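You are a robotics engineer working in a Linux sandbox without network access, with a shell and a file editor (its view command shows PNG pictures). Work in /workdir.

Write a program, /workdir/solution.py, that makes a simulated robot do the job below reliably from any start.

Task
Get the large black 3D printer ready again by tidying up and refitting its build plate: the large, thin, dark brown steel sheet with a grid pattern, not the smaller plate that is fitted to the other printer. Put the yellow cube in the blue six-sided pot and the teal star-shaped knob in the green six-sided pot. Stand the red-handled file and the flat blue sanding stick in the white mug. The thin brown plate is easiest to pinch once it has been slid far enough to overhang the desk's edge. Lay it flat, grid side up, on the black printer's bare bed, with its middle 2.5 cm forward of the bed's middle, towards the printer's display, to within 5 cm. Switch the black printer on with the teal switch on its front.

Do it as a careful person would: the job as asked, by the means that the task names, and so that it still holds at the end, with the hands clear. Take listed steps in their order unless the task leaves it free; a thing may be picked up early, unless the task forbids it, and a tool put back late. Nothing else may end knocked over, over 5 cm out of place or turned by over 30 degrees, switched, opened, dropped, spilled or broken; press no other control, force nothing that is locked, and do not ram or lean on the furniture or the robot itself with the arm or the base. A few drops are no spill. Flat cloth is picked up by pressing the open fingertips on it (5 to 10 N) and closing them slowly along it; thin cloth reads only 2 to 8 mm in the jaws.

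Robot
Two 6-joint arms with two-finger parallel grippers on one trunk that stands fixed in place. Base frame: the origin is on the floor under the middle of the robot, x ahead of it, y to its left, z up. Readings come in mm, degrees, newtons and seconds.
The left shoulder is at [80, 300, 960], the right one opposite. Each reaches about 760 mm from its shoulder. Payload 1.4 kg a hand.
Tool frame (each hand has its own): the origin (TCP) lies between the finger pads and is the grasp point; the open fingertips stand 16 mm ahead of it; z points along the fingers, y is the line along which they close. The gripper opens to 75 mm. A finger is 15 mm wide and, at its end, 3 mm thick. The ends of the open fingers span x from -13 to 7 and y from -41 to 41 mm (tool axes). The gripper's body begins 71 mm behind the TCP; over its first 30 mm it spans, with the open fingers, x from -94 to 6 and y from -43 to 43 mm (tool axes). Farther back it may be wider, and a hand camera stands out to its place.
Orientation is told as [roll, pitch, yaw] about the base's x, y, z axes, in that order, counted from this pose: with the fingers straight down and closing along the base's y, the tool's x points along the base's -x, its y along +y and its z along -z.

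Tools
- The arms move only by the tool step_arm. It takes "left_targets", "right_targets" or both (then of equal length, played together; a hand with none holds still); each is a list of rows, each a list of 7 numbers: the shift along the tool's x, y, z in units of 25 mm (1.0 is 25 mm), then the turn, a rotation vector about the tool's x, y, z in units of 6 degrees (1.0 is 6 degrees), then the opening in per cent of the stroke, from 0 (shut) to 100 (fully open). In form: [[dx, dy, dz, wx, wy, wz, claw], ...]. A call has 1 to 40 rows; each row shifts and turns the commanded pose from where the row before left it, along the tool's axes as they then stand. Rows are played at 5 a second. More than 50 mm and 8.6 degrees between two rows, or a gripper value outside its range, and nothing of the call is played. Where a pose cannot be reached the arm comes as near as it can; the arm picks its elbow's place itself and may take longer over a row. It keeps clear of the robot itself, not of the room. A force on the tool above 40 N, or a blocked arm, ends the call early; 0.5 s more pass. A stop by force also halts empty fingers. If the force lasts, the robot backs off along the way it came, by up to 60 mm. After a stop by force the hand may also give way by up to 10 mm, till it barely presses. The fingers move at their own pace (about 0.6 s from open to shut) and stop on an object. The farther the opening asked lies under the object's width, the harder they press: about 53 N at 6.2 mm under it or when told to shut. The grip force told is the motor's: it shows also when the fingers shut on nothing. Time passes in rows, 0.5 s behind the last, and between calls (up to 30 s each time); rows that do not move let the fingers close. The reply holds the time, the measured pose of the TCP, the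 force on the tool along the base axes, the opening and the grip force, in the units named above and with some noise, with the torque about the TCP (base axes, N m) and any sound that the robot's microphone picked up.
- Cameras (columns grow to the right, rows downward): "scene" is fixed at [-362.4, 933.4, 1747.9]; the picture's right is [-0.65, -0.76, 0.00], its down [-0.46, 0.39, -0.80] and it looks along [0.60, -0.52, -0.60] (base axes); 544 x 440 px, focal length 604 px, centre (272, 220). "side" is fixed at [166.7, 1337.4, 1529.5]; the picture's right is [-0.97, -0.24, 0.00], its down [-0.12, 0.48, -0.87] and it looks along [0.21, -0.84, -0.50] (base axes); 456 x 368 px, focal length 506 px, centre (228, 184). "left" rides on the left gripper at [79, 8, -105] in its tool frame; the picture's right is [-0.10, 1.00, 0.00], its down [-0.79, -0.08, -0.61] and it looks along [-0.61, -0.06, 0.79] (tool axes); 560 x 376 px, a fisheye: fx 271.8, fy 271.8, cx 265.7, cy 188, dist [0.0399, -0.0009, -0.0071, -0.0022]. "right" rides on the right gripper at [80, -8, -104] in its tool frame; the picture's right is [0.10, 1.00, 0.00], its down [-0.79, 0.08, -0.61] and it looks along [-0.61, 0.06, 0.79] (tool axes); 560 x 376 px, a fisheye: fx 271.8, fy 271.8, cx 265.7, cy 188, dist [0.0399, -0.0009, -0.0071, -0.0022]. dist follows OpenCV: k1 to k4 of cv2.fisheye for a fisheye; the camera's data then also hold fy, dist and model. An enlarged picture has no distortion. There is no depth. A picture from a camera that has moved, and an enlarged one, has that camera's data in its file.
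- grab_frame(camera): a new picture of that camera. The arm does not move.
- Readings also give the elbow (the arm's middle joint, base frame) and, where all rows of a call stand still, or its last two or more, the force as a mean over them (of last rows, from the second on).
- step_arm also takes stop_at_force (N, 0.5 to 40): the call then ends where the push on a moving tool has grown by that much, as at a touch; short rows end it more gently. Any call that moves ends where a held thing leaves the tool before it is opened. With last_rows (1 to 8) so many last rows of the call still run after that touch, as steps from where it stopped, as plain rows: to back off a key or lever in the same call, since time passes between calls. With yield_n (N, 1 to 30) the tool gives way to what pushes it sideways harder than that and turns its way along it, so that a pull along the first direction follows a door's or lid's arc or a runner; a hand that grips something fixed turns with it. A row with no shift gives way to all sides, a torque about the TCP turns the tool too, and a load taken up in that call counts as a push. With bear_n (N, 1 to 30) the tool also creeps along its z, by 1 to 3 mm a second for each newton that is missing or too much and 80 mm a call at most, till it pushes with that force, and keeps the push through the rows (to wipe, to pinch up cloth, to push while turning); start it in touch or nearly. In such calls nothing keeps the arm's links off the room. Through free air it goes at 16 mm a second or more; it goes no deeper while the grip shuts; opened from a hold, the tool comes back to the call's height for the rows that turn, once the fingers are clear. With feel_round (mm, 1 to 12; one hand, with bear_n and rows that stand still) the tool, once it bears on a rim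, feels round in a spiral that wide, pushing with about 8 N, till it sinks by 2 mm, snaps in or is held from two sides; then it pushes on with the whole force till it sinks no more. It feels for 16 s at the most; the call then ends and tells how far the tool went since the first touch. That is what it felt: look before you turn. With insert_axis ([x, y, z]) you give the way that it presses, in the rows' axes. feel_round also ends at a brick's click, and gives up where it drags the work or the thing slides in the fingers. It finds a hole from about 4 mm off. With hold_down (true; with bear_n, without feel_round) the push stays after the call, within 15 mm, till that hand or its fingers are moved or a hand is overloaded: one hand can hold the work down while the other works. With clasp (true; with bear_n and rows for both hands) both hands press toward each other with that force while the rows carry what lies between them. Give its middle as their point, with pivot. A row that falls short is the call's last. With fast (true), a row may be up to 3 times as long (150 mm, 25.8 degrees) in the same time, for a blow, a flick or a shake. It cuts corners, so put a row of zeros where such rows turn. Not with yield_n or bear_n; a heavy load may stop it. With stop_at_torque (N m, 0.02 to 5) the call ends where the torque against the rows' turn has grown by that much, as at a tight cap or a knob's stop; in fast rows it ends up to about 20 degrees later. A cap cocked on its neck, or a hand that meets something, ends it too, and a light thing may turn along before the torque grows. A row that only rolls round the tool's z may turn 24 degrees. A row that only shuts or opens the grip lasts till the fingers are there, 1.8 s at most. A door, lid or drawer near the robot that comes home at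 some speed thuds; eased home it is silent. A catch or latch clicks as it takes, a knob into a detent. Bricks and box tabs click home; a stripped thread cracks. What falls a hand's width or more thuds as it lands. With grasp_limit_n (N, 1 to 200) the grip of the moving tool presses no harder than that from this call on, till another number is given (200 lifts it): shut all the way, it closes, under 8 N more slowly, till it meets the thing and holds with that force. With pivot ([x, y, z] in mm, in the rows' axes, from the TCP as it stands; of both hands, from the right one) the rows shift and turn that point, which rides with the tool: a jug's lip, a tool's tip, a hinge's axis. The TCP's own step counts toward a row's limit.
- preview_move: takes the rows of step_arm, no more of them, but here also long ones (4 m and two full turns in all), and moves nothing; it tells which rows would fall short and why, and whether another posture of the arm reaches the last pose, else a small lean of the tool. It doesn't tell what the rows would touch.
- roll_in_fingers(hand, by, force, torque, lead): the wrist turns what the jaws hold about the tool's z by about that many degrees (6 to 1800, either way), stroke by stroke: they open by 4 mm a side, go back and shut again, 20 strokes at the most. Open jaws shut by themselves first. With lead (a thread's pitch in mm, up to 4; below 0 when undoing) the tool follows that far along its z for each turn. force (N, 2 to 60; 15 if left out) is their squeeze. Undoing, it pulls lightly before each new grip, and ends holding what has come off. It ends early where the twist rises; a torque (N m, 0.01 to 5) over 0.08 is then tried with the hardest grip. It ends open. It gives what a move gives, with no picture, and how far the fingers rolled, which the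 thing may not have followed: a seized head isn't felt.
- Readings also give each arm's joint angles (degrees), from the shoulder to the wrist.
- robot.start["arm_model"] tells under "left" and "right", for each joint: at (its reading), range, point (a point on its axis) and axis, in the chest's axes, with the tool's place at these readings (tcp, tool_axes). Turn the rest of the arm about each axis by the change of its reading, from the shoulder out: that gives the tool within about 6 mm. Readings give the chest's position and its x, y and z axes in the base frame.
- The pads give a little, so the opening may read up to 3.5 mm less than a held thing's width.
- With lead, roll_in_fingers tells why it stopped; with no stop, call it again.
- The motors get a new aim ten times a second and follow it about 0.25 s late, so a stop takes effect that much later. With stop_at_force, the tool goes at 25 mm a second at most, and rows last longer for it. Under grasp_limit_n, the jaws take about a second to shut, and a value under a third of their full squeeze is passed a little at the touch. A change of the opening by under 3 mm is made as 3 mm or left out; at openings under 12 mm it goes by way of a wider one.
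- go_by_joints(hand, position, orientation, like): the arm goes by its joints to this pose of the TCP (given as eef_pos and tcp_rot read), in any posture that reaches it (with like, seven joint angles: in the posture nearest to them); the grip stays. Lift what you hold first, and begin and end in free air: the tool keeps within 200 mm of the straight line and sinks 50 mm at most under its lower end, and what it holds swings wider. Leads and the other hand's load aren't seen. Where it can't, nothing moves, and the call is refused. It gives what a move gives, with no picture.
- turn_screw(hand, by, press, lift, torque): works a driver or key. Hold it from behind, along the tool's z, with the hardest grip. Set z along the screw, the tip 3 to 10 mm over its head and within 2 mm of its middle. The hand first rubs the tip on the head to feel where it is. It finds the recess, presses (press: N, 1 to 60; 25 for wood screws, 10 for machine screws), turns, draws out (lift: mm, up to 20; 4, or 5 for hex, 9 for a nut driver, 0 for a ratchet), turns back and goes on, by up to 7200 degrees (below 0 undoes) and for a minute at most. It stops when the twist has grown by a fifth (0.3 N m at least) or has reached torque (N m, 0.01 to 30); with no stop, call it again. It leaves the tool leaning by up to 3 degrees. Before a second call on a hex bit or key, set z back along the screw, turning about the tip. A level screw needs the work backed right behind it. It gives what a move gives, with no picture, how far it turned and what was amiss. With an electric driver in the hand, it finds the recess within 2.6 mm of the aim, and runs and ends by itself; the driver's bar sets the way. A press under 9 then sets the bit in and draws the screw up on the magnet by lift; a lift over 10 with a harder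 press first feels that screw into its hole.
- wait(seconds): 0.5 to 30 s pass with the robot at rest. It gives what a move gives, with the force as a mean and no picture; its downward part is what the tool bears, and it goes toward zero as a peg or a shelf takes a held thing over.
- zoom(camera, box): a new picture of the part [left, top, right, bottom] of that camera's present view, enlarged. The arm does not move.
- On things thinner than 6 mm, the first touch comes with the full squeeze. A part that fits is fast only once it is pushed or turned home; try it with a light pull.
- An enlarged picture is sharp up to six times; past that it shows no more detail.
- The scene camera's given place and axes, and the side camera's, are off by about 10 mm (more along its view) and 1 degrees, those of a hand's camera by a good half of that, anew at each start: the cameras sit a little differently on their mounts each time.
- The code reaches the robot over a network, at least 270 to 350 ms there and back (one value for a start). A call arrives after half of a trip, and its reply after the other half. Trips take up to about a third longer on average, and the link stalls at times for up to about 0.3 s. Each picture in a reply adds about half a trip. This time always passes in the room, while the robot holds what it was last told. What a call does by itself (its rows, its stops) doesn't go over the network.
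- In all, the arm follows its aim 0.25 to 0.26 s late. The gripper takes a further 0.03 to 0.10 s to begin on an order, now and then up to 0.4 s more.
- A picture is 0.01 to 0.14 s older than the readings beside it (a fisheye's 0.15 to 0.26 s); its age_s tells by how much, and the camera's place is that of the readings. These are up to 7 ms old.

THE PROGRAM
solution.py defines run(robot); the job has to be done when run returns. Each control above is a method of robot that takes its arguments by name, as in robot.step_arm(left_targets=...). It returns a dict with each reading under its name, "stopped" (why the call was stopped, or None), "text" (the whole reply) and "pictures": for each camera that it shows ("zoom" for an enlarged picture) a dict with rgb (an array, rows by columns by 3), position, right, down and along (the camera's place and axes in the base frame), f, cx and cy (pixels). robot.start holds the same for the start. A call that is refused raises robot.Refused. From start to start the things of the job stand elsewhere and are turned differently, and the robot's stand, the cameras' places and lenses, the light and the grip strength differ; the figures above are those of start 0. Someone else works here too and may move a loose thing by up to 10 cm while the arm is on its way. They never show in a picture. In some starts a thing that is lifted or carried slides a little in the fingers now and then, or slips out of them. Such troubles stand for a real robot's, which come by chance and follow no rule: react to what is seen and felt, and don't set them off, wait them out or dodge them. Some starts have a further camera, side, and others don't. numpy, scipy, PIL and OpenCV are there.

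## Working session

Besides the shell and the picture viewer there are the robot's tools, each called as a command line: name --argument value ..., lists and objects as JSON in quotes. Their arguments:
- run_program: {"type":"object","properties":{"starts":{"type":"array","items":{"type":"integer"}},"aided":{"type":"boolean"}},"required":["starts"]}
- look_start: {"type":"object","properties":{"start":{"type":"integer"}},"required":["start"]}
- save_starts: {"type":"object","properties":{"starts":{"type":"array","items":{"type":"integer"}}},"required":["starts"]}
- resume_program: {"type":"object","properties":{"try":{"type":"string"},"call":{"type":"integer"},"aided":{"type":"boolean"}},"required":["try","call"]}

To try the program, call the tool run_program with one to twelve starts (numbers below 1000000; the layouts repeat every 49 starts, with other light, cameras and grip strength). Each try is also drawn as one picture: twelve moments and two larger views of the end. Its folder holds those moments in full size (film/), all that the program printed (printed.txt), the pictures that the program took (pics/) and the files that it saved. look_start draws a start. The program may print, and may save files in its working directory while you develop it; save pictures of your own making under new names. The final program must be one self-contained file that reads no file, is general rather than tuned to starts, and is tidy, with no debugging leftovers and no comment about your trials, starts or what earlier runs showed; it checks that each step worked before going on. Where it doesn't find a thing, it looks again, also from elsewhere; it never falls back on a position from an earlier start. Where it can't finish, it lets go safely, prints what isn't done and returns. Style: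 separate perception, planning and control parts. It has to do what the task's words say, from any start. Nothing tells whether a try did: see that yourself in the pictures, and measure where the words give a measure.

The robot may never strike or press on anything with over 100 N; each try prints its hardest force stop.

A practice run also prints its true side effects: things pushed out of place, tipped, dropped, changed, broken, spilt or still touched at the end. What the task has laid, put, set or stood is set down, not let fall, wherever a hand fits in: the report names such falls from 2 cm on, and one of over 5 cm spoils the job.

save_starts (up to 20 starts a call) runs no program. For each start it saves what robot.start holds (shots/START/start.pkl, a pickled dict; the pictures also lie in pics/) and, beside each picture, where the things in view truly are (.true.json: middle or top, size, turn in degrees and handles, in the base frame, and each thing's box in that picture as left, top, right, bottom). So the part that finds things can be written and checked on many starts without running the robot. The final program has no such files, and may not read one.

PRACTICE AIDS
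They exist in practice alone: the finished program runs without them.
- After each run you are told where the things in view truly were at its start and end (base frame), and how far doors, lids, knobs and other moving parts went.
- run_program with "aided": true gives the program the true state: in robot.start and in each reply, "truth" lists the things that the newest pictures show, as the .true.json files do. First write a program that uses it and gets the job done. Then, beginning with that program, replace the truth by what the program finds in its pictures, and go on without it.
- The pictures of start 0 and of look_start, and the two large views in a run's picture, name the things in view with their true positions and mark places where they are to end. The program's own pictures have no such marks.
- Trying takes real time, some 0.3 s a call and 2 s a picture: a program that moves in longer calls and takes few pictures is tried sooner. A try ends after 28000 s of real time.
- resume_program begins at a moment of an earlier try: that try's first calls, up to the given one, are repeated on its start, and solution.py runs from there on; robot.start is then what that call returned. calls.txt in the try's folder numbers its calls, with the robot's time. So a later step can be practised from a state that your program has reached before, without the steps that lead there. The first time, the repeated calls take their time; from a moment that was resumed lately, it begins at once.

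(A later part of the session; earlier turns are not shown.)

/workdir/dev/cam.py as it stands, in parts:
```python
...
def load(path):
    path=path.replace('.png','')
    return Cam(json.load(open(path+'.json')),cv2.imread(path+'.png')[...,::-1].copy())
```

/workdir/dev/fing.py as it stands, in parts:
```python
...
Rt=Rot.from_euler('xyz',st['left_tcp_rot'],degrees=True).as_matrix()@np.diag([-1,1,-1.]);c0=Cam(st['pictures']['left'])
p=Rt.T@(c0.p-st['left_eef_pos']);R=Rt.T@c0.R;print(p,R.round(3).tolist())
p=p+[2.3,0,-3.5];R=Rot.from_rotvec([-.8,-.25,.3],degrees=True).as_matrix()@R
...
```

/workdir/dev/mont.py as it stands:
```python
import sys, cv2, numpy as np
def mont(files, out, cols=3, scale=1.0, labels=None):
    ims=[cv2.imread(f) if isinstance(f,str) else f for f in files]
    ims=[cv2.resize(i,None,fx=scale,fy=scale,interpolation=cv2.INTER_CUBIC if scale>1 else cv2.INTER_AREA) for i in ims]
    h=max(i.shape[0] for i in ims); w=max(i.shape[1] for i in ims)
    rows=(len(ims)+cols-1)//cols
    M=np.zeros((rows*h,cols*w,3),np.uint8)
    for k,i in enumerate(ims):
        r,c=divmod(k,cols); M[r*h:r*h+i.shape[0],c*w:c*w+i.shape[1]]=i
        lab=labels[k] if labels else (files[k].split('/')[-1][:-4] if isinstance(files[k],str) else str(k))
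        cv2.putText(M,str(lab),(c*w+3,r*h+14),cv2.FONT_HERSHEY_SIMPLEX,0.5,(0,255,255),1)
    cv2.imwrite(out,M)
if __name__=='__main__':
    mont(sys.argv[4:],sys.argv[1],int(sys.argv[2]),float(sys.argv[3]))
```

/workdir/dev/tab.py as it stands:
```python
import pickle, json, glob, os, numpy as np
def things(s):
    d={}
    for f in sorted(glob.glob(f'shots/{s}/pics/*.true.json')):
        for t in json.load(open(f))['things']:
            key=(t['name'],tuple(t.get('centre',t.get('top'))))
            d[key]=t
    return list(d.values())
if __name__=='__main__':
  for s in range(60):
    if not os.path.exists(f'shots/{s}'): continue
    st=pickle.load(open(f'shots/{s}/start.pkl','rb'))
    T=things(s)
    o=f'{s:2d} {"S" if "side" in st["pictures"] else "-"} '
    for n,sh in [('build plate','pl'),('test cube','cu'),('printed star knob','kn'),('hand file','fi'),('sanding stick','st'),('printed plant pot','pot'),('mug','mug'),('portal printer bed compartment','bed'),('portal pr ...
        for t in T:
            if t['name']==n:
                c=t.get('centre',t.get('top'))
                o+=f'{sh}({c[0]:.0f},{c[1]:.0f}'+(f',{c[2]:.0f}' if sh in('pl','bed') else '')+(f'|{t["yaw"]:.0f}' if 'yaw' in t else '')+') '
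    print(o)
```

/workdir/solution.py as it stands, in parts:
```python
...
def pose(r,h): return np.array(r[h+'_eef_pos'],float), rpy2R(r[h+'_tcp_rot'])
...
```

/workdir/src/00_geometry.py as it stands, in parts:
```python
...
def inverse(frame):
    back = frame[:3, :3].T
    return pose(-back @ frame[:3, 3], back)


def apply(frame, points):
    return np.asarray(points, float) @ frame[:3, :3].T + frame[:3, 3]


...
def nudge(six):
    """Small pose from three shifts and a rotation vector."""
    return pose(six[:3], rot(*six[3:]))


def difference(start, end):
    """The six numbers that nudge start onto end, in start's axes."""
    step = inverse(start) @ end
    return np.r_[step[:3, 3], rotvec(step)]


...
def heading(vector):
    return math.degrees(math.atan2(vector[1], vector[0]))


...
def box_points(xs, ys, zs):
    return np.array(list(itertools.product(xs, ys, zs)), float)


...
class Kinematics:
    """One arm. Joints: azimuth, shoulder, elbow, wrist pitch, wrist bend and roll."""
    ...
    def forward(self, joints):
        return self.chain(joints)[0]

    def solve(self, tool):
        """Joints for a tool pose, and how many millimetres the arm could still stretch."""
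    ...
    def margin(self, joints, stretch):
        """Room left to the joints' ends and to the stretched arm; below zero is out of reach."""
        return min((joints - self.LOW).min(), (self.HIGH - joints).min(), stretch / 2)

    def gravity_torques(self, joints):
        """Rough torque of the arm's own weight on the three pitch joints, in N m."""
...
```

```bash
cd /workdir && cat dev/fit1.py; cat dev/fit2.py; cat dev/mountstat.py
```

```text
import sys,pickle,copy; sys.path.insert(0,'dev')
from cam import *; from mont import mont
from scipy.optimize import least_squares
from scipy.ndimage import map_coordinates
np.set_printoptions(precision=2,suppress=True,linewidth=200)
def wood(rgb):
    x=cv2.GaussianBlur(rgb.astype(np.float32),(0,0),0.7)
    return (x[...,0]-x[...,2])
def outline(pc,n=40):
    x0,x1,y0,y1=pc[0]-112.5,pc[0]+137.5,pc[1]-150,pc[1]+150
    u=np.linspace(.03,.97,n);P=[];N=[]
    for a,b,nn in (((x0,y0),(x1,y0),(0,-1)),((x0,y1),(x1,y1),(0,1)),((x1,y0),(x1,y1),(1,0)),((x0,y0),(x0,y1),(-1,0))):
        p=np.array(a)+u[:,None]*(np.array(b)-np.array(a))
        if nn==(-1,0): p=p[abs(p[:,1]-pc[1])>55]
        P+=list(p);N+=[nn]*len(p)
    return np.c_[P,np.full(len(P),740.7)],np.c_[N,np.zeros(len(P))]
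def edges(c,W,P,N,rad):
    uv=c.proj(P); T=np.cross(N,[0,0,1]); t=c.proj(P+T)-uv; t/=np.linalg.norm(t,axis=1)[:,None]+1e-9
    n=np.c_[t[:,1],-t[:,0]]; n*=np.sign(np.sum(n*(c.proj(P+N)-uv),1))[:,None]
    s=np.arange(-rad-3,rad+3.01,.5)
    S=uv[:,None]+s[None,:,None]*n[:,None]
    v=map_coordinates(W,[S[...,1]-.5,S[...,0]-.5],order=1,cval=np.nan)
    g=np.nan_to_num(v[:,4:]-v[:,:-4]); ss=s[2:-2]
    k=np.argmax(g[:,1:-1],1)+1;i=np.arange(len(P))
    a,b,d=g[i,k-1],g[i,k],g[i,k+1]
    off=ss[k]+.5*np.clip(.5*(a-d)/(a-2*b+d-1e-9),-1,1)
    ok=(b>25)&(np.hypot(uv[:,0]-c.cx,uv[:,1]-c.cy)<290)
    return (uv+off[:,None]*n)[ok],n[ok],P[ok]
def moved(c,x):
    d=copy.copy(c);d.p=c.p+x[:3];d.R=Rot.from_rotvec(x[3:],degrees=True).as_matrix()@c.R;return d
def fit(c,pc,x=None):
    W=wood(c.rgb);P,N=outline(pc);x=np.zeros(6) if x is None else x
    for rad,fs in ((25,5),(15,2),(8,1),(4,.5),(2,.5)):
        q,n,Q=edges(moved(c,x),W,P,N,rad)
        f=lambda x:np.r_[np.sum((moved(c,x).proj(Q)-q)*n,1),x[:3]/40,x[3:]/10]
        r=least_squares(f,x,loss='cauchy',f_scale=fs);x=r.x
    e=f(x)[:-6]; g=abs(e)<1
    return x,(q[g],n[g],Q[g]),e[g].std(),np.sqrt(np.diag(np.linalg.inv(r.jac.T@r.jac)))*.3
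if __name__=='__main__':
  for run in sys.argv[1:]:
    am,T,log=pickle.load(open(run+'/calib.pkl','rb'));pc=np.array(T['build plate']['centre']);out=[]
    for h,r,pic in log:
        c=Cam(pic);x,obs,sd,unc=fit(c,pc)
        R=Rot.from_euler('xyz',r[h+'_tcp_rot'],degrees=True).as_matrix()@np.diag([-1,1,-1.]);p=np.array(r[h+'_eef_pos'])
        dR=Rot.from_rotvec(x[3:],degrees=True).as_matrix()
        dp=c.p+x[:3]+dR@(p-c.p)-p
        if len(out)%3==0: print(h,len(obs[0]),round(sd,2),'tcp err',dp,'rot base',x[3:],'tool',R.T@x[3:],'unc',unc[:3].max().round(1),unc[3:].max().round(2))
        out.append((h,r,{k:v for k,v in pic.items() if k!='rgb'},x,obs,unc))
    pickle.dump((am,out),open(run+'/obs.pkl','wb'))
import sys,pickle,copy; sys.path.insert(0,'dev')
from cam import *
from scipy.optimize import least_squares
np.set_printoptions(precision=2,suppress=True,linewidth=200)
J=[0,1,3,4,5,6]
def chain(m,q):
    R=np.eye(3);t=np.zeros(3);pts=[];ax=[]
    for j in J:
        a=np.array(m['axis'][j]);a/=np.linalg.norm(a);p=np.array(m['point'][j])
        pts.append(R@p+t+[0,0,960]);ax.append(R@a)
        Rj=Rot.from_rotvec(a*(q[j]-m['at'][j]),degrees=True).as_matrix()
        t=R@(p-Rj@p)+t;R=R@Rj
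    return np.array(pts),np.array(ax),R@np.array(m['tcp'])+t+[0,0,960]
def grav(pts,ax,tcp):
    cs=[(pts[1]+pts[2])/2,(pts[2]+pts[3])/2,pts[3]*.3+pts[4]*.7,pts[5],pts[5]*.6+tcp*.4];ms=[1.3,1.0,.45,.4,.7]
    return np.array([sum(m*ax[j]@np.cross((c-pts[j])/1000,[0,0,-9.8]) for k,(c,m) in enumerate(zip(cs,ms)) if k+1>=j) for j in range(6)])
def model(x,pts,ax,tau,c,Rt,mode):
    dq=x[:6]+x[12:18]*tau*mode[0]+x[18:24]*np.tanh(tau/.05)*mode[1]
    p=c.p+Rt@x[6:9];R=Rot.from_rotvec(Rt@x[9:12],degrees=True).as_matrix()@c.R
    for j in range(5,-1,-1):
        Q=Rot.from_rotvec(ax[j]*dq[j],degrees=True).as_matrix();p=pts[j]+Q@(p-pts[j]);R=Q@R
    Q=Rot.from_rotvec(x[27:30]*mode[2],degrees=True).as_matrix();p=pts[0]+Q@(p-pts[0])+x[24:27]*[1,1,mode[3]];R=Q@R
    d=copy.copy(c);d.p=p;d.R=R;return d
if __name__=='__main__':
 for run in sys.argv[1:]:
  am,out=pickle.load(open(run+'/obs.pkl','rb'))
  for hand in ('left','right'):
    D=[]
    for h,r,pic,x,obs,unc in out:
        if h!=hand or unc[:3].max()>1.5 or abs(x[3:]).max()>8: continue
        pts,ax,tcp=chain(am[h],r[h+'_joint angles'])
        Rt=Rot.from_euler('xyz',r[h+'_tcp_rot'],degrees=True).as_matrix()@np.diag([-1,1,-1.])
        D.append((pts,ax,grav(pts,ax,tcp),Cam(pic),Rt,obs,x))
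    for mode in ((0,0,0,0),(1,0,0,0),(1,1,0,0),(1,0,0,1),(1,1,1,1)):
        def f(x):
            e=[np.sum((model(x,*d[:5],mode).proj(d[5][2])-d[5][0])*d[5][1],1) for d in D]
            return np.r_[np.concatenate(e),x*.3]
        r=least_squares(f,np.zeros(30));x=r.x
        E=np.array([np.r_[model(x,*d[:5],mode).p-d[3].p-d[6][:3],Rot.from_matrix(model(x,*d[:5],mode).R@d[3].R.T).as_rotvec(degrees=True)-d[6][3:]] for d in D])
        print(hand,len(D),mode,'px %.2f'%r.fun[:-30].std(),'pose rms',E.std(0));print('   q',x[:6],'cam',x[6:12],'k',x[12:18],'b',x[18:24],'base',x[24:30])
import sys,pickle; sys.path.insert(0,'dev')
from cam import *; from mont import mont
import copy
from scipy.optimize import least_squares
from scipy.ndimage import map_coordinates
np.set_printoptions(precision=2,suppress=True,linewidth=200)
Z=np.array([8.7,6.8,4.5,2.7,-.6,-9.3,-15.2,-22.1,-28,-33.1,-38.6,-47.1,-51.4,-55.3,-58.8])[::-1];Tt=np.array([1.5,2.1,2.5,2.9,3.5,4.8,6.2,8.2,10.6,12.8,15,19.,20.8,22.4,23.7])[::-1]
def model(w):
    z=np.linspace(-56,6,32);t=np.interp(z,Z,Tt);P=[];O=[]
    for s in(-1,1):
        P+=list(np.c_[np.full(32,9.),s*(w+t),z]);dt=np.gradient(t,z);O+=list(np.c_[np.zeros(32),np.full(32,s),-dt])
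        for k in range(4):P.append([8.6,s*(w+1.),9.3]);O.append([0,0,1.])
    return np.array(P),np.array(O)
def mv(c,x):
    d=copy.copy(c);d.p=c.p+x[:3];d.R=Rot.from_rotvec(x[3:],degrees=True).as_matrix()@c.R;return d
def fit(c,w,x=None):
    W=cv2.GaussianBlur(np.log(c.rgb[...,0].astype(np.float32)+15),(0,0),.7);P,O=model(w);x=np.zeros(6)
    T=np.cross(O,[1,0,0])
    for rad,fs in((24,6),(14,3),(8,1),(4,.5),(2,.5)):
        d=mv(c,x);uv=d.proj(P);t=d.proj(P+T*.3)-uv;t/=np.linalg.norm(t,axis=1)[:,None];n=np.c_[t[:,1],-t[:,0]];n*=np.sign(np.sum(n*(d.proj(P+O*.3)-uv),1))[:,None]
        s=np.arange(-rad-3,rad+3.01,.5);S=uv[:,None]+s[None,:,None]*n[:,None]
        v=map_coordinates(W,[S[...,1]-.5,S[...,0]-.5],order=1,cval=np.nan);g=np.nan_to_num(v[:,4:]-v[:,:-4]);ss=s[2:-2]
        k=np.argmax(g[:,1:-1],1)+1;i=np.arange(len(P));a,b,e=g[i,k-1],g[i,k],g[i,k+1]
        q=uv+(ss[k]+.5*np.clip(.5*(a-e)/(a-2*b+e-1e-9),-1,1))[:,None]*n;ok=b>.18
        f=lambda x:np.r_[np.sum((mv(c,x).proj(P[ok])-q[ok])*n[ok],1),x[:3]/5*.4,x[3:]/.7*.4]
        r=least_squares(f,x,loss='cauchy',f_scale=fs);x=r.x
    e=f(x)[:-6];return x,(abs(e)<.7).sum(),e[abs(e)<.7].std()
for h in('left','right'):
    X=[];N=[]
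    for s in range(60):
        st=pickle.load(open(f'shots/{s}/start.pkl','rb'))
        Rt=Rot.from_euler('xyz',st[h+'_tcp_rot'],degrees=True).as_matrix()@np.diag([-1,1,-1.]);c=Cam(st['pictures'][h])
        c.p=Rt.T@(c.p-st[h+'_eef_pos']);c.R=Rt.T@c.R;N.append(np.r_[c.p,c.R[:,2]])
        x,n,sd=fit(c,37.5)
        if n>45:X.append(x)
        if s in(0,8,38):print(s,x,n,sd)
    X=np.array(X);print(h,len(X),'mean',X.mean(0),'sd',X.std(0),'nominal',np.mean(N,0),np.std(N,0))
```

```bash
cd /workdir && cat dev/e3.py; head -c 2500 runs/006_start0/calls.txt; ls runs/006_start0/pics | grep png | tr '\n' ' '
```

```text
def go(robot,r,h,p1,R1,claw=100,**k):
    p,R=pose(r,h)
    rows=rows_to(p,R,np.array(p1,float),R1,claw,mm=40,deg=8)
    for i in range(0,len(rows),40): r=robot.step_arm(**{h+'_targets':rows[i:i+40]},**k)
    return r
def zoomat(robot,cam,P,size):
    c=robot.start['pictures'][cam]; q=np.array(P)-c['position']; z=q@c['along']
    u=c['f']*(q@c['right'])/z+c['cx']; v=c['f']*(q@c['down'])/z+c['cy']; s=c['f']*size/z/2
    H,W=c['rgb'].shape[:2]
    try: robot.zoom(camera=cam,box=[int(max(0,u-s*1.23)),int(max(0,v-s)),int(min(W,u+s*1.23)),int(min(H,v+s))])
    except robot.Refused as e: print('refused',e)
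def run(robot):
    r=robot.start
    T={t['name']:t for t in r['truth']}
    sw=np.array(T['portal printer power switch']['centre'])
    for yaw in (-50,40):
        r=go(robot,r,'left',[350,480,900],look_R(yaw,0))
        for cam in('scene','side'): zoomat(robot,cam,[370,480,1020],380)
        print(brief(r,'left'))
    r=go(robot,r,'left',[330,560,960],look_R(30,0))
    r=go(robot,r,'right',[220,-520,1000],look_R(-30,0))
    for cam in('scene','side'):
        zoomat(robot,cam,sw+[230,-130,60],520); zoomat(robot,cam,sw+[230,-130,300],900)
    r=go(robot,r,'right',sw*[1,1,0]+[-70,-130,1020],look_R(0,35),0)
    robot.grab_frame(camera='right')
    r=go(robot,r,'right',sw*[1,1,0]+[-50,-60,930],look_R(0,20),0)
    robot.grab_frame(camera='right')
    r=go(robot,r,'left',[480,420,960],look_R(10,25),0)
    robot.grab_frame(camera='left')
    for w in (100,50,0):
        r=go(robot,r,'left',[480,620,880],look_R(20,10),w); r=robot.wait(seconds=1); print(brief(r,'left'))
        robot.grab_frame(camera='left')
    for t in r.get('truth',[])+robot.start['truth']:
        if t['name'] in('mug','printed plant pot') and t.get('box'):
            zoomat(robot,'side',t['centre'],150)
1 2.1 s step_arm
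2 2.5 s zoom
3 3.0 s zoom
4 6.4 s step_arm
5 6.7 s zoom
6 7.2 s zoom
7 8.7 s step_arm
8 11.2 s step_arm
9 11.5 s zoom
10 12.0 s zoom
11 12.5 s zoom
12 12.9 s zoom
13 15.3 s step_arm
14 15.7 s grab_frame
15 17.3 s step_arm
16 17.6 s grab_frame
17 19.8 s step_arm
18 20.1 s grab_frame
19 22.4 s step_arm
20 24.2 s wait
21 24.6 s grab_frame
22 26.3 s step_arm
23 28.1 s wait
24 28.5 s grab_frame
25 30.2 s step_arm
26 32.0 s wait
27 32.3 s grab_frame
000_left.png 000_right.png 000_scene.png 000_side.png 002_zoom.png 003_zoom.png 006_zoom.png 007_zoom.png 010_zoom.png 012_zoom.png 013_zoom.png 014_zoom.png 016_right.png 019_right.png 021_left.png 025_left.png 029_left.png 032_left.png 
```

```bash
cd /workdir && python3 dev/mont.py v/m.png 2 1.0 runs/006_start0/pics/000_left.png runs/006_start0/pics/021_left.png runs/006_start0/pics/025_left.png runs/006_start0/pics/029_left.png runs/006_start0/pics/016_right.png runs/006_start0/pics/019_right.png; cat runs/006_start0/pics/021_left.json
```

```text
{"position": [365.8, 410.0, 1017.9], "right": [-0.0767, 0.9965, 0.0345], "down": [0.4775, 0.0063, 0.8786], "along": [0.8753, 0.0838, -0.4763], "f": 271.8, "cx": 265.7, "cy": 188.0, "fy": 271.8, "dist": [0.0399, -0.0009, -0.0071, -0.0022], "model": "fisheye", "age_s": 0.195}
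```

View /workdir/v/m.png

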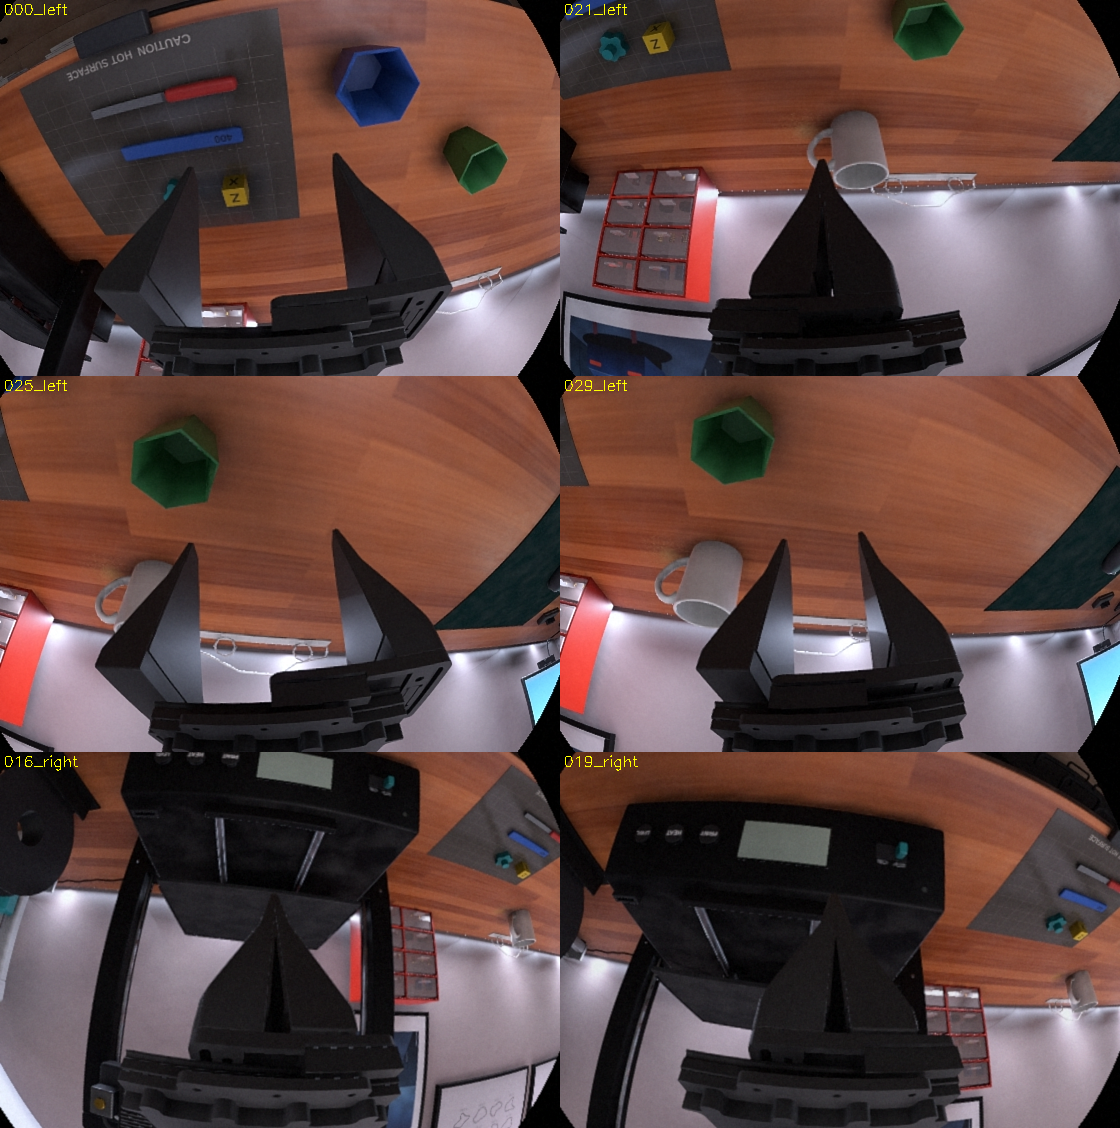

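```bash
cd /workdir && cat > src/10_shapes.py <<'E'
# ======================================================================================
# Known shapes
# ======================================================================================

DESK = 740.0              # The world's frame is put where the desk top is seen, at this height.
PLATE_TOP = DESK + 1.0
SHEET_DEPTH, SHEET_WIDTH = 250.0, 300.0
TAB_DEPTH, TAB_WIDTH, TAB_HEIGHT = 25.0, 80.0, 12.0
TAB_X = -(SHEET_DEPTH + TAB_DEPTH) / 2   # The plate's origin is under the middle of its sheet.
FULL_OPENING, TIP = 75.0, 16.0

FINGER_Z = np.array([-53.0, -41.0, -30.0, -25.0, -20.0, -15.0, -10.0, -5.0, 0.0, 5.0, 10.0, 13.0])
FINGER_THICKNESS = np.array([23.7, 19.0, 14.4, 12.5, 10.3, 8.2, 6.6, 5.7, 4.8, 3.8, 2.8, 2.4])
FINGER_FACE = 6.3


def gripper_parts(opening):
    """Convex pieces of the gripper that its own camera sees, in the tool's frame."""
    half = opening / 2
    slices = ((16.0, -4.0, 2.0), (10.0, -15.0, 2.8), (-10.0, -27.0, 6.6), (-30.0, -39.0, 14.4),
              (-53.0, -55.0, 23.7), (-72.0, -70.0, 21.0))
    parts = [box_points((-94.0, 8.0), (-46.0, 46.0), (-100.0, -64.0))]
    for side in (-1, 1):
        rims = [box_points((back, FINGER_FACE), (side * half, side * (half + thick)), (z,)) for z, back, thick in slices]
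        parts += [np.r_[a, b] for a, b in zip(rims, rims[1:])]
    return parts


def finger_outline(opening):
    """Points on the fingers' outer edges and tips, and the direction in which each edge runs."""
    z = np.linspace(-50.0, 12.0, 32)
    thick = np.interp(z, FINGER_Z, FINGER_THICKNESS)
    points, runs = [], []
    for side in (-1, 1):
        points.append(np.c_[np.full(32, FINGER_FACE), side * (opening / 2 + thick), z])
        runs.append(-side * np.c_[np.zeros(32), side * np.gradient(thick, z), np.ones(32)])
        points.append(np.tile([6.0, side * (opening / 2 + 0.7), 15.3], (4, 1)))
        runs.append(np.tile([0.0, 1.0, 0.0], (4, 1)))
    return np.concatenate(points), np.concatenate(runs)


def plate_outline():
    """Points round the sheet, bar the tab, and the direction in which each edge runs."""
    x, y = SHEET_DEPTH / 2, SHEET_WIDTH / 2
    corners = np.array([[-x, -y, 0.7], [-x, y, 0.7], [x, y, 0.7], [x, -y, 0.7]])
    points, runs = [], []
    for start, end in zip(corners, np.roll(corners, -1, axis=0)):
        points.append(start + np.linspace(0.03, 0.97, 40)[:, None] * (end - start))
        runs.append(np.tile((end - start) / np.linalg.norm(end - start), (40, 1)))
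    points, runs = np.concatenate(points), np.concatenate(runs)
    free = (points[:, 0] > 1 - x) | (np.abs(points[:, 1]) > TAB_WIDTH / 2 + 15)
    return points[free], runs[free]


E
cat > src/20_camera.py <<'E'
# ======================================================================================
# Perception: pictures and self-calibration
# ======================================================================================


def jacobian(function, at, step=0.01):
    here = function(at)
    return here, np.array([(function(at + change) - here) / step for change in step * np.eye(len(at))]).T


def robust_fit(residuals, start, prior, scale, rounds=3):
    """Least squares that discounts outliers, drawn to zero by the prior's information."""
    values = np.array(start, float)
    for _ in range(rounds):
        errors, slopes = jacobian(residuals, values)
        weights = 1 / (scale ** 2 + errors ** 2)
        information = slopes.T @ (weights[:, None] * slopes)
        values -= np.linalg.solve(information + prior, slopes.T @ (weights * errors) + prior @ values)
    return values, information


class Lens:
    """A hand camera's fisheye; pixel centres have whole coordinates."""

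    def __init__(self, picture):
        self.focal, self.bend = picture["f"], np.array(picture["dist"])
        self.centre = np.array([picture["cx"], picture["cy"]]) - 0.5
        self.shape = picture["rgb"].shape[:2]
        offsets = np.dstack(np.meshgrid(np.arange(self.shape[1]), np.arange(self.shape[0]))) - self.centre
        radius = np.linalg.norm(offsets, axis=-1) + 1e-9
        angles = np.linspace(0.0, 1.4, 500)
        angle = np.interp(radius, self.radius(angles), angles)
        self.rays = np.dstack([offsets * (np.sin(angle) / radius)[..., None], np.cos(angle)])
        self.lit = angle < 1.03

    def radius(self, angle):
        capped = np.minimum(angle, 1.4) ** 2
        return self.focal * angle * np.polyval([*self.bend[::-1], 1.0], capped)

    def project(self, points):
        aside = np.hypot(points[..., 0], points[..., 1]) + 1e-9
        scale = self.radius(np.arctan2(aside, points[..., 2])) / aside
        return points[..., :2] * scale[..., None] + self.centre

    def paint(self, parts):
        """Mask of convex parts that are given in the camera's frame."""
        mask = np.zeros(self.shape, np.uint8)
        for part in parts:
            middles = (part[:, None] + part[None, ::max(1, len(part) // 8)]).reshape(-1, 3) / 2
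            hull = cv2.convexHull(np.round(16 * self.project(np.r_[part, middles])).astype(np.int32))
            cv2.fillConvexPoly(mask, hull, 1, shift=4)
        return mask > 0


def grown(mask, pixels):
    disc = cv2.getStructuringElement(cv2.MORPH_ELLIPSE, (2 * pixels + 1, 2 * pixels + 1))
    return cv2.dilate(mask.astype(np.uint8), disc) > 0


def sample(image, pixels, outside=0.0):
    return map_coordinates(image, [pixels[..., 1], pixels[..., 0]], order=1, cval=outside, output=np.float32)


class View:
    """A hand camera's picture, with its estimated pose and the pixels that the gripper leaves free."""

    def __init__(self, side, lens, rgb, joints, opening):
        self.side, self.lens, self.joints, self.opening = side, lens, joints, opening
        self.rgb = cv2.GaussianBlur(rgb.astype(np.float32), (0, 0), 0.7)
        self.warmth = self.rgb[..., 0] - self.rgb[..., 2]
        self.hue, self.saturation, self.value = cv2.split(cv2.cvtColor(self.rgb, cv2.COLOR_RGB2HSV))
        self.wood = self.coloured(4, 26, 0.33) & (self.warmth > 28)
        self.pose = self.mount = self.free = None
        self.saw_plate = False

    def place(self, camera, mount):
        self.pose, self.mount = camera, mount
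        gripper = self.lens.paint([apply(inverse(mount), part) for part in gripper_parts(self.opening)])
        self.free = self.lens.lit & ~grown(gripper, 3)

    def coloured(self, first_hue, last_hue, saturation, value=18):
        return (((self.hue - first_hue) % 360 <= (last_hue - first_hue) % 360)
                & (self.saturation > saturation) & (self.value > value))

    def project(self, points):
        return self.lens.project(apply(inverse(self.pose), points))

    def paint(self, parts):
        back = inverse(self.pose)
        return self.lens.paint([apply(back, part) for part in parts])

    def shows(self, points):
        """The share of the points that lie in the free part of the picture."""
        return float(np.mean(sample(self.free, self.project(points))))

    def hit(self, rays, height):
        """Where rays, given in the camera's frame, meet a level plane."""
        rays = rays @ self.pose[:3, :3].T
        reach = (height - self.pose[2, 3]) / np.minimum(rays[..., 2], -0.01)
        return self.pose[:3, 3] + rays * reach[..., None]


def fit_outline(lens, image, free, outline, camera, spread, reaches):
    """Shift a camera's pose until the outline lies where the image rises; also tell how well that went."""
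    points, runs = outline
    prior, change = np.linalg.inv(spread), np.zeros(6)

    def pixels(six, of):
        return lens.project(apply(inverse(camera @ nudge(six)), of))

    for reach in reaches:
        places = pixels(change, points)
        along = pixels(change, points + 0.5 * runs) - places
        outward = np.c_[along[:, 1], -along[:, 0]] / (np.linalg.norm(along, axis=1)[:, None] + 1e-9)
        steps = np.arange(-reach - 1.5, reach + 1.6, 0.5)
        line = places[:, None] + steps[None, :, None] * outward[:, None]
        values = np.where(sample(free, line) > 0.99, sample(image, line), np.nan)
        rise = np.nan_to_num(values[:, 4:] - values[:, :-4])
        top = np.argmax(rise[:, 1:-1], axis=1) + 1
        before, peak, after = (rise[np.arange(len(top)), top + k] for k in (-1, 0, 1))
        offsets = steps[top + 2] + 0.25 * np.clip((before - after) / (before - 2 * peak + after - 1e-6), -2, 2)
        found = (peak > 18) & (before > 0) & (after > 0)
        if found.sum() < 12:
            return camera, np.zeros((6, 6)), 0, 0.0
        edges = (places + offsets[:, None] * outward)[found]

        def misses(six):
            return np.sum((pixels(six, points[found]) - edges) * outward[found], axis=1)

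        change, information = robust_fit(misses, change, prior, max(0.5, reach / 7))
    good = int(np.sum(np.abs(misses(change)) < 0.8))
    return camera @ nudge(change), information, good, good / max(1.0, sample(free, places).sum())


class Calibration:
    """Kalman filter for both arms' errors and the plate's pose, fed by the plate's and fingers' outlines.

    An arm's numbers: joint offsets (6), camera mount (6), sag (3), shift (3) and tilt (2) of its root.
    """

    ARM_MEAN = np.r_[np.zeros(12), 0.08, 0.06, 0.2, np.zeros(5)]
    ARM_SPREAD = np.r_[0.7, 1.2, 1.2, 2.8, 1.8, 2.8, [5.0] * 3, [0.7] * 3, 0.05, 0.08, 0.3, 6.0, 6.0, 12.0, 0.6, 0.6]
    VIEW_NOISE = np.diag(np.r_[[1.0] * 3, [0.18] * 3] ** 2)
    SLOTS = {"left": slice(0, 20), "right": slice(20, 40)}
    PLATE = slice(40, 43)

    def __init__(self, kinematics, mounts):
        self.kinematics, self.mounts = kinematics, mounts
        self.state = np.r_[self.ARM_MEAN, self.ARM_MEAN, np.zeros(3)]
        self.spread = np.diag(np.r_[self.ARM_SPREAD, self.ARM_SPREAD, np.ones(3)] ** 2)
        self.plate_known = False

    def _root(self, side, errors):
        root = self.kinematics[side].root
        return pose(root + errors[15:18], rot(*errors[18:20])) @ pose(-root)

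    def _offsets(self, side, errors, joints):
        return errors[:6] + np.r_[0.0, errors[12:15] * self.kinematics[side].gravity_torques(joints), 0.0, 0.0]

    def tool(self, side, joints, state=None):
        """True pose of the tool at these joint readings."""
        errors = (self.state if state is None else state)[self.SLOTS[side]]
        return self._root(side, errors) @ self.kinematics[side].forward(joints + self._offsets(side, errors, joints))

    def joints(self, side, tool):
        """Joint readings for a true pose, and the room left to the arm's limits there."""
        errors, arm = self.state[self.SLOTS[side]], self.kinematics[side]
        joints, stretch = arm.solve(inverse(self._root(side, errors)) @ tool)
        joints = joints - self._offsets(side, errors, joints)
        return joints, arm.margin(joints, stretch)

    def mount(self, side, state=None):
        return self.mounts[side] @ nudge((self.state if state is None else state)[self.SLOTS[side]][6:12])

    def camera(self, side, joints, state=None):
        return self.tool(side, joints, state) @ self.mount(side, state)

    def plate(self, state=None):
        x, y, yaw = (self.state if state is None else state)[self.PLATE]
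        return pose((x, y, DESK), rot(z=yaw))

    def put_plate(self, frame, shift=25.0, turn=6.0):
        """Forget what was known of the plate, and take it to lie about here."""
        self.state[self.PLATE] = *frame[:2, 3], heading(frame[:2, 0])
        self.spread[self.PLATE, :] = self.spread[:, self.PLATE] = 0.0
        self.spread[self.PLATE, self.PLATE] = np.diag([shift ** 2, shift ** 2, turn ** 2])
        self.plate_known = True

    def expect(self, predict, noise):
        """A pose that depends on the state, and the covariance of a nudge on it."""
        frame = predict(self.state)
        _, slopes = jacobian(lambda state: difference(frame, predict(state)), self.state)
        return frame, slopes @ self.spread @ slopes.T + noise

    def learn(self, predict, noise, measured, information):
        state, noise = self.state, noise + np.linalg.inv(information + 1e-7 * np.eye(6))
        for _ in range(2):
            miss, slopes = jacobian(lambda trial: difference(measured, predict(trial)), state)
            gain = self.spread @ slopes.T @ np.linalg.inv(slopes @ self.spread @ slopes.T + noise)
            state = self.state + gain @ (slopes @ (state - self.state) - miss)
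        keep = np.eye(len(state)) - gain @ slopes
        self.state, self.spread = state, keep @ self.spread @ keep.T + gain @ noise @ gain.T

    def use_fingers(self, views):
        """Find the camera's place on the hand from views of the open fingers against the desk."""
        side, lens, noise = views[0].side, views[0].lens, np.diag(np.r_[[0.5] * 3, [0.1] * 3] ** 2)
        warmest = np.max([view.warmth for view in views], axis=0)

        def predict(state):
            return self.mount(side, state)

        mount, spread = self.expect(predict, noise)
        mount, information, _, share = fit_outline(lens, warmest, lens.lit, finger_outline(views[0].opening),
                                                   mount, spread, (26, 14, 8, 4, 2))
        if share > 0.55:
            self.learn(predict, noise, mount, information)
        return share > 0.55

    def use_plate(self, view):
        """Refine everything by the plate's outline, if the view shows it where it should be."""
        def predict(state):
            return inverse(self.plate(state)) @ self.camera(view.side, view.joints, state)

        camera, spread = self.expect(predict, self.VIEW_NOISE)
        doubt = math.sqrt(np.trace(spread[:3, :3]) + 16 * np.trace(spread[3:, 3:]))
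        reaches = [reach for reach in (26, 15, 8) if reach < 2.2 * doubt] + [5, 3, 2]
        fitted, information, good, share = fit_outline(view.lens, view.warmth, view.free, plate_outline(),
                                                       camera, spread, reaches)
        change = difference(camera, fitted)
        view.saw_plate = good >= 30 and share > 0.5 and change @ np.linalg.solve(spread, change) < 45
        if view.saw_plate:
            self.learn(predict, self.VIEW_NOISE, fitted, information)
            view.place(self.plate() @ fitted, self.mount(view.side))
        return view.saw_plate

    def place(self, view):
        view.place(self.camera(view.side, view.joints), self.mount(view.side))


def spot_plate(view):
    """Rough pose of the dark rectangle with wood round it, or None."""
    cell, corner, cells = 5.0, np.array([50.0, -500.0]), (180, 260)
    grid = corner + cell * np.moveaxis(np.indices(cells), 0, -1)
    pixels = view.project(np.dstack([grid, np.full(cells, DESK)]))
    wood, grey = (sample(mask & view.free, pixels) for mask in (view.wood, ~view.wood))
    offsets = cell * np.moveaxis(np.indices((101, 101)) - 50, 0, -1)
    best_score, best = 0.33, None
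    for yaw in np.arange(-42.0, 43.0, 3.0):
        x, y = np.moveaxis(offsets @ rot(z=yaw)[:2, :2], -1, 0)
        beyond = np.maximum(np.abs(x) - SHEET_DEPTH / 2, np.abs(y) - SHEET_WIDTH / 2)
        rim, border = (-30 < beyond) & (beyond < -3), (3 < beyond) & (beyond < 30)
        inner, outer = (cv2.filter2D(image, -1, (mask / mask.sum()).astype(np.float32), borderType=cv2.BORDER_CONSTANT)
                        for image, mask in ((grey - 2 * wood, rim), (wood, border)))
        holes = cv2.filter2D(wood, -1, ((beyond < -30) / np.sum(beyond < -30)).astype(np.float32))
        score = np.minimum(inner, 1.3 * outer) + 0.3 * (inner + outer) - 2 * holes
        if score.max() > best_score:
            best_score = score.max()
            best = pose((*grid[np.unravel_index(score.argmax(), cells)], DESK), rot(z=yaw))
    return best


E
cat > dev/build.py <<'E'
import glob,sys
def source(extra=None, upto='99'):
    s=''.join(open(f).read().rstrip('\n')+'\n\n\n' for f in sorted(glob.glob('/workdir/src/*.py')) if f.split('/')[-1][:2]<=upto)
    if extra: s+=open(extra).read()
    return s.rstrip('\n')+'\n'
if __name__=='__main__':
    open('/workdir/solution.py','w').write(source(sys.argv[1] if len(sys.argv)>1 else None))
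E
cat > dev/off.py <<'E'
import sys,pickle,types; sys.path.insert(0,'/workdir/dev')
from build import source
open('/tmp/sol_mod.py','w').write(source()); sys.path.insert(0,'/tmp')
from sol_mod import *
from mont import mont
np.set_printoptions(precision=2,suppress=True,linewidth=200)
def rpose(r,h):
    a=r[h+'_tcp_rot']; return pose(r[h+'_eef_pos'],rot(z=a[2])@rot(y=a[1])@rot(x=a[0])@FINGERS_DOWN)
def cpose(p):
    U,_,V=np.linalg.svd(np.array([p['right'],p['down'],p['along']]).T); return pose(p['position'],U@V)
def setup(st):
    kin={h:Kinematics((60,y,960)) for h,y in (('left',300),('right',-300))}
    mounts={h:inverse(rpose(st,h))@cpose(st['pictures'][h]) for h in kin}
    lens={h:Lens(st['pictures'][h]) for h in kin}
    return kin,Calibration(kin,mounts),lens
E
cat > dev/t1.py <<'E'
from off import *
from tab import things
import time
ims=[];labs=[]
for s in range(60):
    st=pickle.load(open(f'shots/{s}/start.pkl','rb'));kin,cal,lens=setup(st)
    v=View('left',lens['left'],st['pictures']['left']['rgb'],kin['left'].solve(rpose(st,'left'))[0],st['left_grip_width'])
    t=time.process_time()
    f=cal.use_fingers([v]);cal.place(v)
    p=spot_plate(v);tr=[t for t in things(s) if t['name']=='build plate'][0]['centre']
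    ok=False
    if p is not None: cal.put_plate(p);ok=cal.use_plate(v)
    print(s,np.round(st['left_eef_pos'][1]),f,cal.state[6:12],None if p is None else p[:2,3]-tr[:2]-[12.5,0],ok,cal.state[40:]-[tr[0]+12.5,tr[1],0],round(time.process_time()-t,2))
    im=st['pictures']['left']['rgb'][...,::-1].copy()
    im[grown(v.free,1)&~v.free]=(0,255,0)
    if p is not None:
        for q in v.project(apply(cal.plate(),plate_outline()[0])): cv2.circle(im,tuple(np.round(q).astype(int).tolist()),1,(0,255,255) if ok else (0,0,255),-1)
    ims.append(im);labs.append(s)
mont(ims[:20],'v/m.png',4,.7,labs)
E
python3 dev/t1.py
```

```text
0 300.0 True [ 0.35  0.36 -1.16  0.33  0.25  0.4 ] [-10.5   7. ] True [11.74  1.14  1.65] 0.29
1 300.0 False [-0.67 -1.74 -1.58 -0.23  0.2   0.23] [-40.5   5. ] True [19.71 14.79  3.65] 0.28
2 619.0 False [0. 0. 0. 0. 0. 0.] [ 244.5 -468. ] False [ 244.5 -468.   -27. ] 0.25
3 301.0 False [-0.53 -0.57  0.06 -0.12  0.2   0.24] [-20.5 -14. ] True [-9.05 -2.45 -3.17] 0.26
4 298.0 False [-0.02 -2.25 -2.21 -0.24 -0.03  0.14] [-75.5  15. ] True [2.43 4.38 0.74] 0.26
5 615.0 False [-2.21  0.09  1.42 -0.01  0.1   0.25] [  4.5 -71. ] True [-13.49 -15.04  -2.72] 0.26
6 302.0 False [ 0.34 -1.16 -1.34 -0.18 -0.18 -0.06] [-100.5    8. ] True [-58.25  -5.99  -3.13] 0.26
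7 612.0 False [0. 0. 0. 0. 0. 0.] [ 174.5 -526. ] False [ 174.5 -526.   -33. ] 0.25
8 301.0 False [ 0.17 -2.   -1.11 -0.31  0.07 -0.08] [-50.5   8. ] True [ 4.95 -0.41 -0.9 ] 0.26
9 300.0 True [-5.14  7.72  4.63  0.44 -0.06  0.09] [-10.5  -3. ] True [-3.6   3.41 -0.82] 0.26
10 617.0 False [0. 0. 0. 0. 0. 0.] [-185.5   72. ] False [-185.5   72.     6. ] 0.23
11 299.0 True [ 1.83  1.78 -0.31  0.02 -0.02 -0.16] [-5.5 17. ] True [-0.11 -1.31 -0.27] 0.28
12 299.0 False [-0.3   0.69 -0.51  0.06  0.14  0.08] [13.5  0. ] True [7.9  8.42 1.06] 0.27
13 303.0 False [ 0.    0.01  0.01 -0.   -0.01  0.01] [-265.5  245. ] True [-265.87  245.02   -2.17] 0.26
14 300.0 False [ 0.07 -0.27 -0.34 -0.07  0.02  0.  ] [-20.5  -3. ] True [-10.21  -5.69  -1.06] 0.26
15 614.0 False [0. 0. 0. 0. 0. 0.] [ 249.5 -388. ] False [ 249.5 -388.   -24. ] 0.25
16 299.0 False [-0.12 -1.9  -1.77 -0.28  0.03  0.06] [-50.5   5. ] True [14.21  0.76  0.11] 0.26
17 303.0 True [ 0.68  5.84  2.96  0.11 -0.24 -0.18] [-5.5 25. ] True [-3.36 -6.91 -0.02] 0.27
18 299.0 True [-0.36 -6.28 -4.65 -0.11 -0.35 -0.24] [ 4.5 13. ] True [-3.62  0.94  3.02] 0.27
19 297.0 True [-5.7   0.14  2.8   0.76  0.01  0.34] [-25.5   4. ] True [10.4  -0.84  0.25] 0.27
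20 605.0 False [0. 0. 0. 0. 0. 0.] [ 144.5 -332. ] False [ 144.5 -332.   -30. ] 0.24
21 300.0 False [-0.02  1.29 -1.59  0.05  0.16  0.1 ] [ -2.5 -10. ] True [-5.01 -7.63 -1.45] 0.26
22 298.0 False [0. 0. 0. 0. 0. 0.] [  84.5 -493. ] False [  84.5 -493.     3. ] 0.25
23 607.0 False [0. 0. 0. 0. 0. 0.] [ 219.5 -456. ] False [ 219.5 -456.   -27. ] 0.26
24 622.0 False [0. 0. 0. 0. 0. 0.] [ 224.5 -357. ] False [ 224.5 -357.    42. ] 0.25
25 300.0 False [-0.1   1.12 -0.44  0.12  0.08  0.05] [4.5 1. ] True [-11.71   5.34  -0.84] 0.28
26 302.0 True [ 1.77  2.75 -2.99 -0.16 -0.02  0.33] [-65.5  11. ] True [-10.03  -3.13  -2.44] 0.28
27 299.0 False [ 0.06 -1.35 -1.91 -0.17 -0.04  0.09] [-60.5   2. ] True [-5.05 -6.87 -3.95] 0.26
28 298.0 False [-0.29 -0.3  -0.28 -0.06  0.11  0.07] [-10.5  11. ] True [ 0.41 17.19  0.69] 0.26
29 616.0 False [0. 0. 0. 0. 0. 0.] [-290.5  268. ] False [-290.5  268.    -3. ] 0.24
30 301.0 False [ 0.56  0.54 -0.92 -0.02 -0.27  0.05] [-30.5   9. ] True [-29.88  -6.04  -7.09] 0.26
31 303.0 False [ 0.11 -0.15 -0.26 -0.04 -0.05 -0.02] [-5.5 -4. ] True [ 1.07 -7.35 -2.29] 0.26
32 300.0 False [-0.47 -2.22 -1.38 -0.24  0.04  0.15] [-60.5   9. ] True [ 5.3  12.13  2.54] 0.26
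33 301.0 False [-0.1   0.7  -0.93  0.03  0.08  0.08] [-15.5  -7. ] True [-15.46  -3.83  -5.39] 0.26
34 300.0 True [ 6.03 -0.59  1.22  0.44  0.37 -0.12] [-280.5  273. ] True [-280.53  273.     -1.87] 0.26
35 299.0 False [ 0.05 -0.14 -0.45 -0.07  0.05  0.03] [-5.5 -1. ] True [ 4.1  -3.28  1.37] 0.26
36 297.0 True [ 5.52 -1.84  5.97  0.18  0.43  0.28] [ 9.5 10. ] True [-21.95  -6.91  -2.22] 0.27
37 301.0 False [ 0.17  0.27 -0.87 -0.03  0.01 -0.02] [-5.5 13. ] True [2.02 8.13 1.49] 0.26
38 300.0 True [ 0.43  4.78 -3.24 -0.56 -0.15  0.09] [ 179.5 -406. ] False [ 179.5 -406.   -33. ] 0.25
39 616.0 True [ 1.32  3.84  7.15 -0.3   0.12  0.  ] [-5.5 85. ] False [ -5.5  85.  -27. ] 0.25
40 300.0 False [ 0.13 -1.13 -1.82 -0.13 -0.03  0.08] [-60.5  16. ] True [-10.96   6.36  -0.05] 0.27
41 298.0 False [-0.18  1.04 -0.55  0.11  0.14  0.07] [14.5 -7. ] True [ 1.83 -0.76 -0.47] 0.27
42 614.0 False [-1.22  0.71 -0.38 -0.05  0.08  0.19] [ -0.5 -51. ] True [ -4.98 -18.89  -2.29] 0.27
43 301.0 True [ 6.2  -0.97 -5.66 -0.41  0.14  0.2 ] [ 249.5 -511. ] False [ 249.5 -511.   -27. ] 0.26
44 303.0 False [0. 0. 0. 0. 0. 0.] [  66.5 -355. ] False [  66.5 -355.    12. ] 0.27
45 614.0 False [0. 0. 0. 0. 0. 0.] [ 219.5 -445. ] False [ 219.5 -445.   -27. ] 0.27
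46 303.0 False [ 0.16  1.21 -0.91  0.09  0.08  0.04] [-10.5   3. ] True [-22.19   0.58  -4.49] 0.27
47 615.0 False [-2.97 -2.62  1.09 -0.81  0.25  0.52] [-10.5 127. ] True [ 23.14 182.97 -16.31] 0.27
48 303.0 True [-2.52  1.81 -2.25  0.23 -0.08  0.07] [-20.5  67. ] False [-20.5  67.  -27. ] 0.27
49 299.0 True [-8.6   3.42 12.49  1.07 -0.2  -0.2 ] [-15.5   7. ] True [11.56  1.37  1.89] 0.28
50 300.0 False [-0.51 -0.43 -0.44 -0.17  0.27  0.32] [4.5 5. ] True [21.34 15.85  2.64] 0.27
51 618.0 False [-0.66 -0.4   0.23 -0.22  0.06  0.11] [ -5.5 -28. ] True [  0.1  -12.55  -0.79] 0.27
52 301.0 False [-0.61 -1.49 -1.43 -0.21  0.16  0.21] [-60.5 -19. ] True [-7.62 -9.44 -3.41] 0.27
53 301.0 True [3.8  2.19 2.27 0.08 0.51 0.45] [-85.5   5. ] True [1.21 2.28 0.03] 0.27
54 614.0 False [-1.59  0.33  0.41 -0.03  0.11  0.2 ] [ 14.5 -51. ] True [  5.76 -10.3   -1.35] 0.28
55 299.0 False [0. 0. 0. 0. 0. 0.] [-100.5    8. ] False [-100.5    8.    -3. ] 0.26
56 611.0 False [0. 0. 0. 0. 0. 0.] [ 159.5 -506. ] False [ 159.5 -506.   -33. ] 0.26
57 302.0 False [ 0.32 -1.73 -2.58 -0.3   0.03 -0.02] [-70.5  13. ] True [ 2.96 -1.94 -1.95] 0.27
58 298.0 True [ 1.88 -2.23 -0.34  0.04 -0.09 -0.41] [-5.5 -3. ] True [-2.17  3.03 -0.59] 0.27
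59 617.0 False [0. 0. 0. 0. 0. 0.] [ 244.5 -593. ] False [ 244.5 -593.     6. ] 0.25
```

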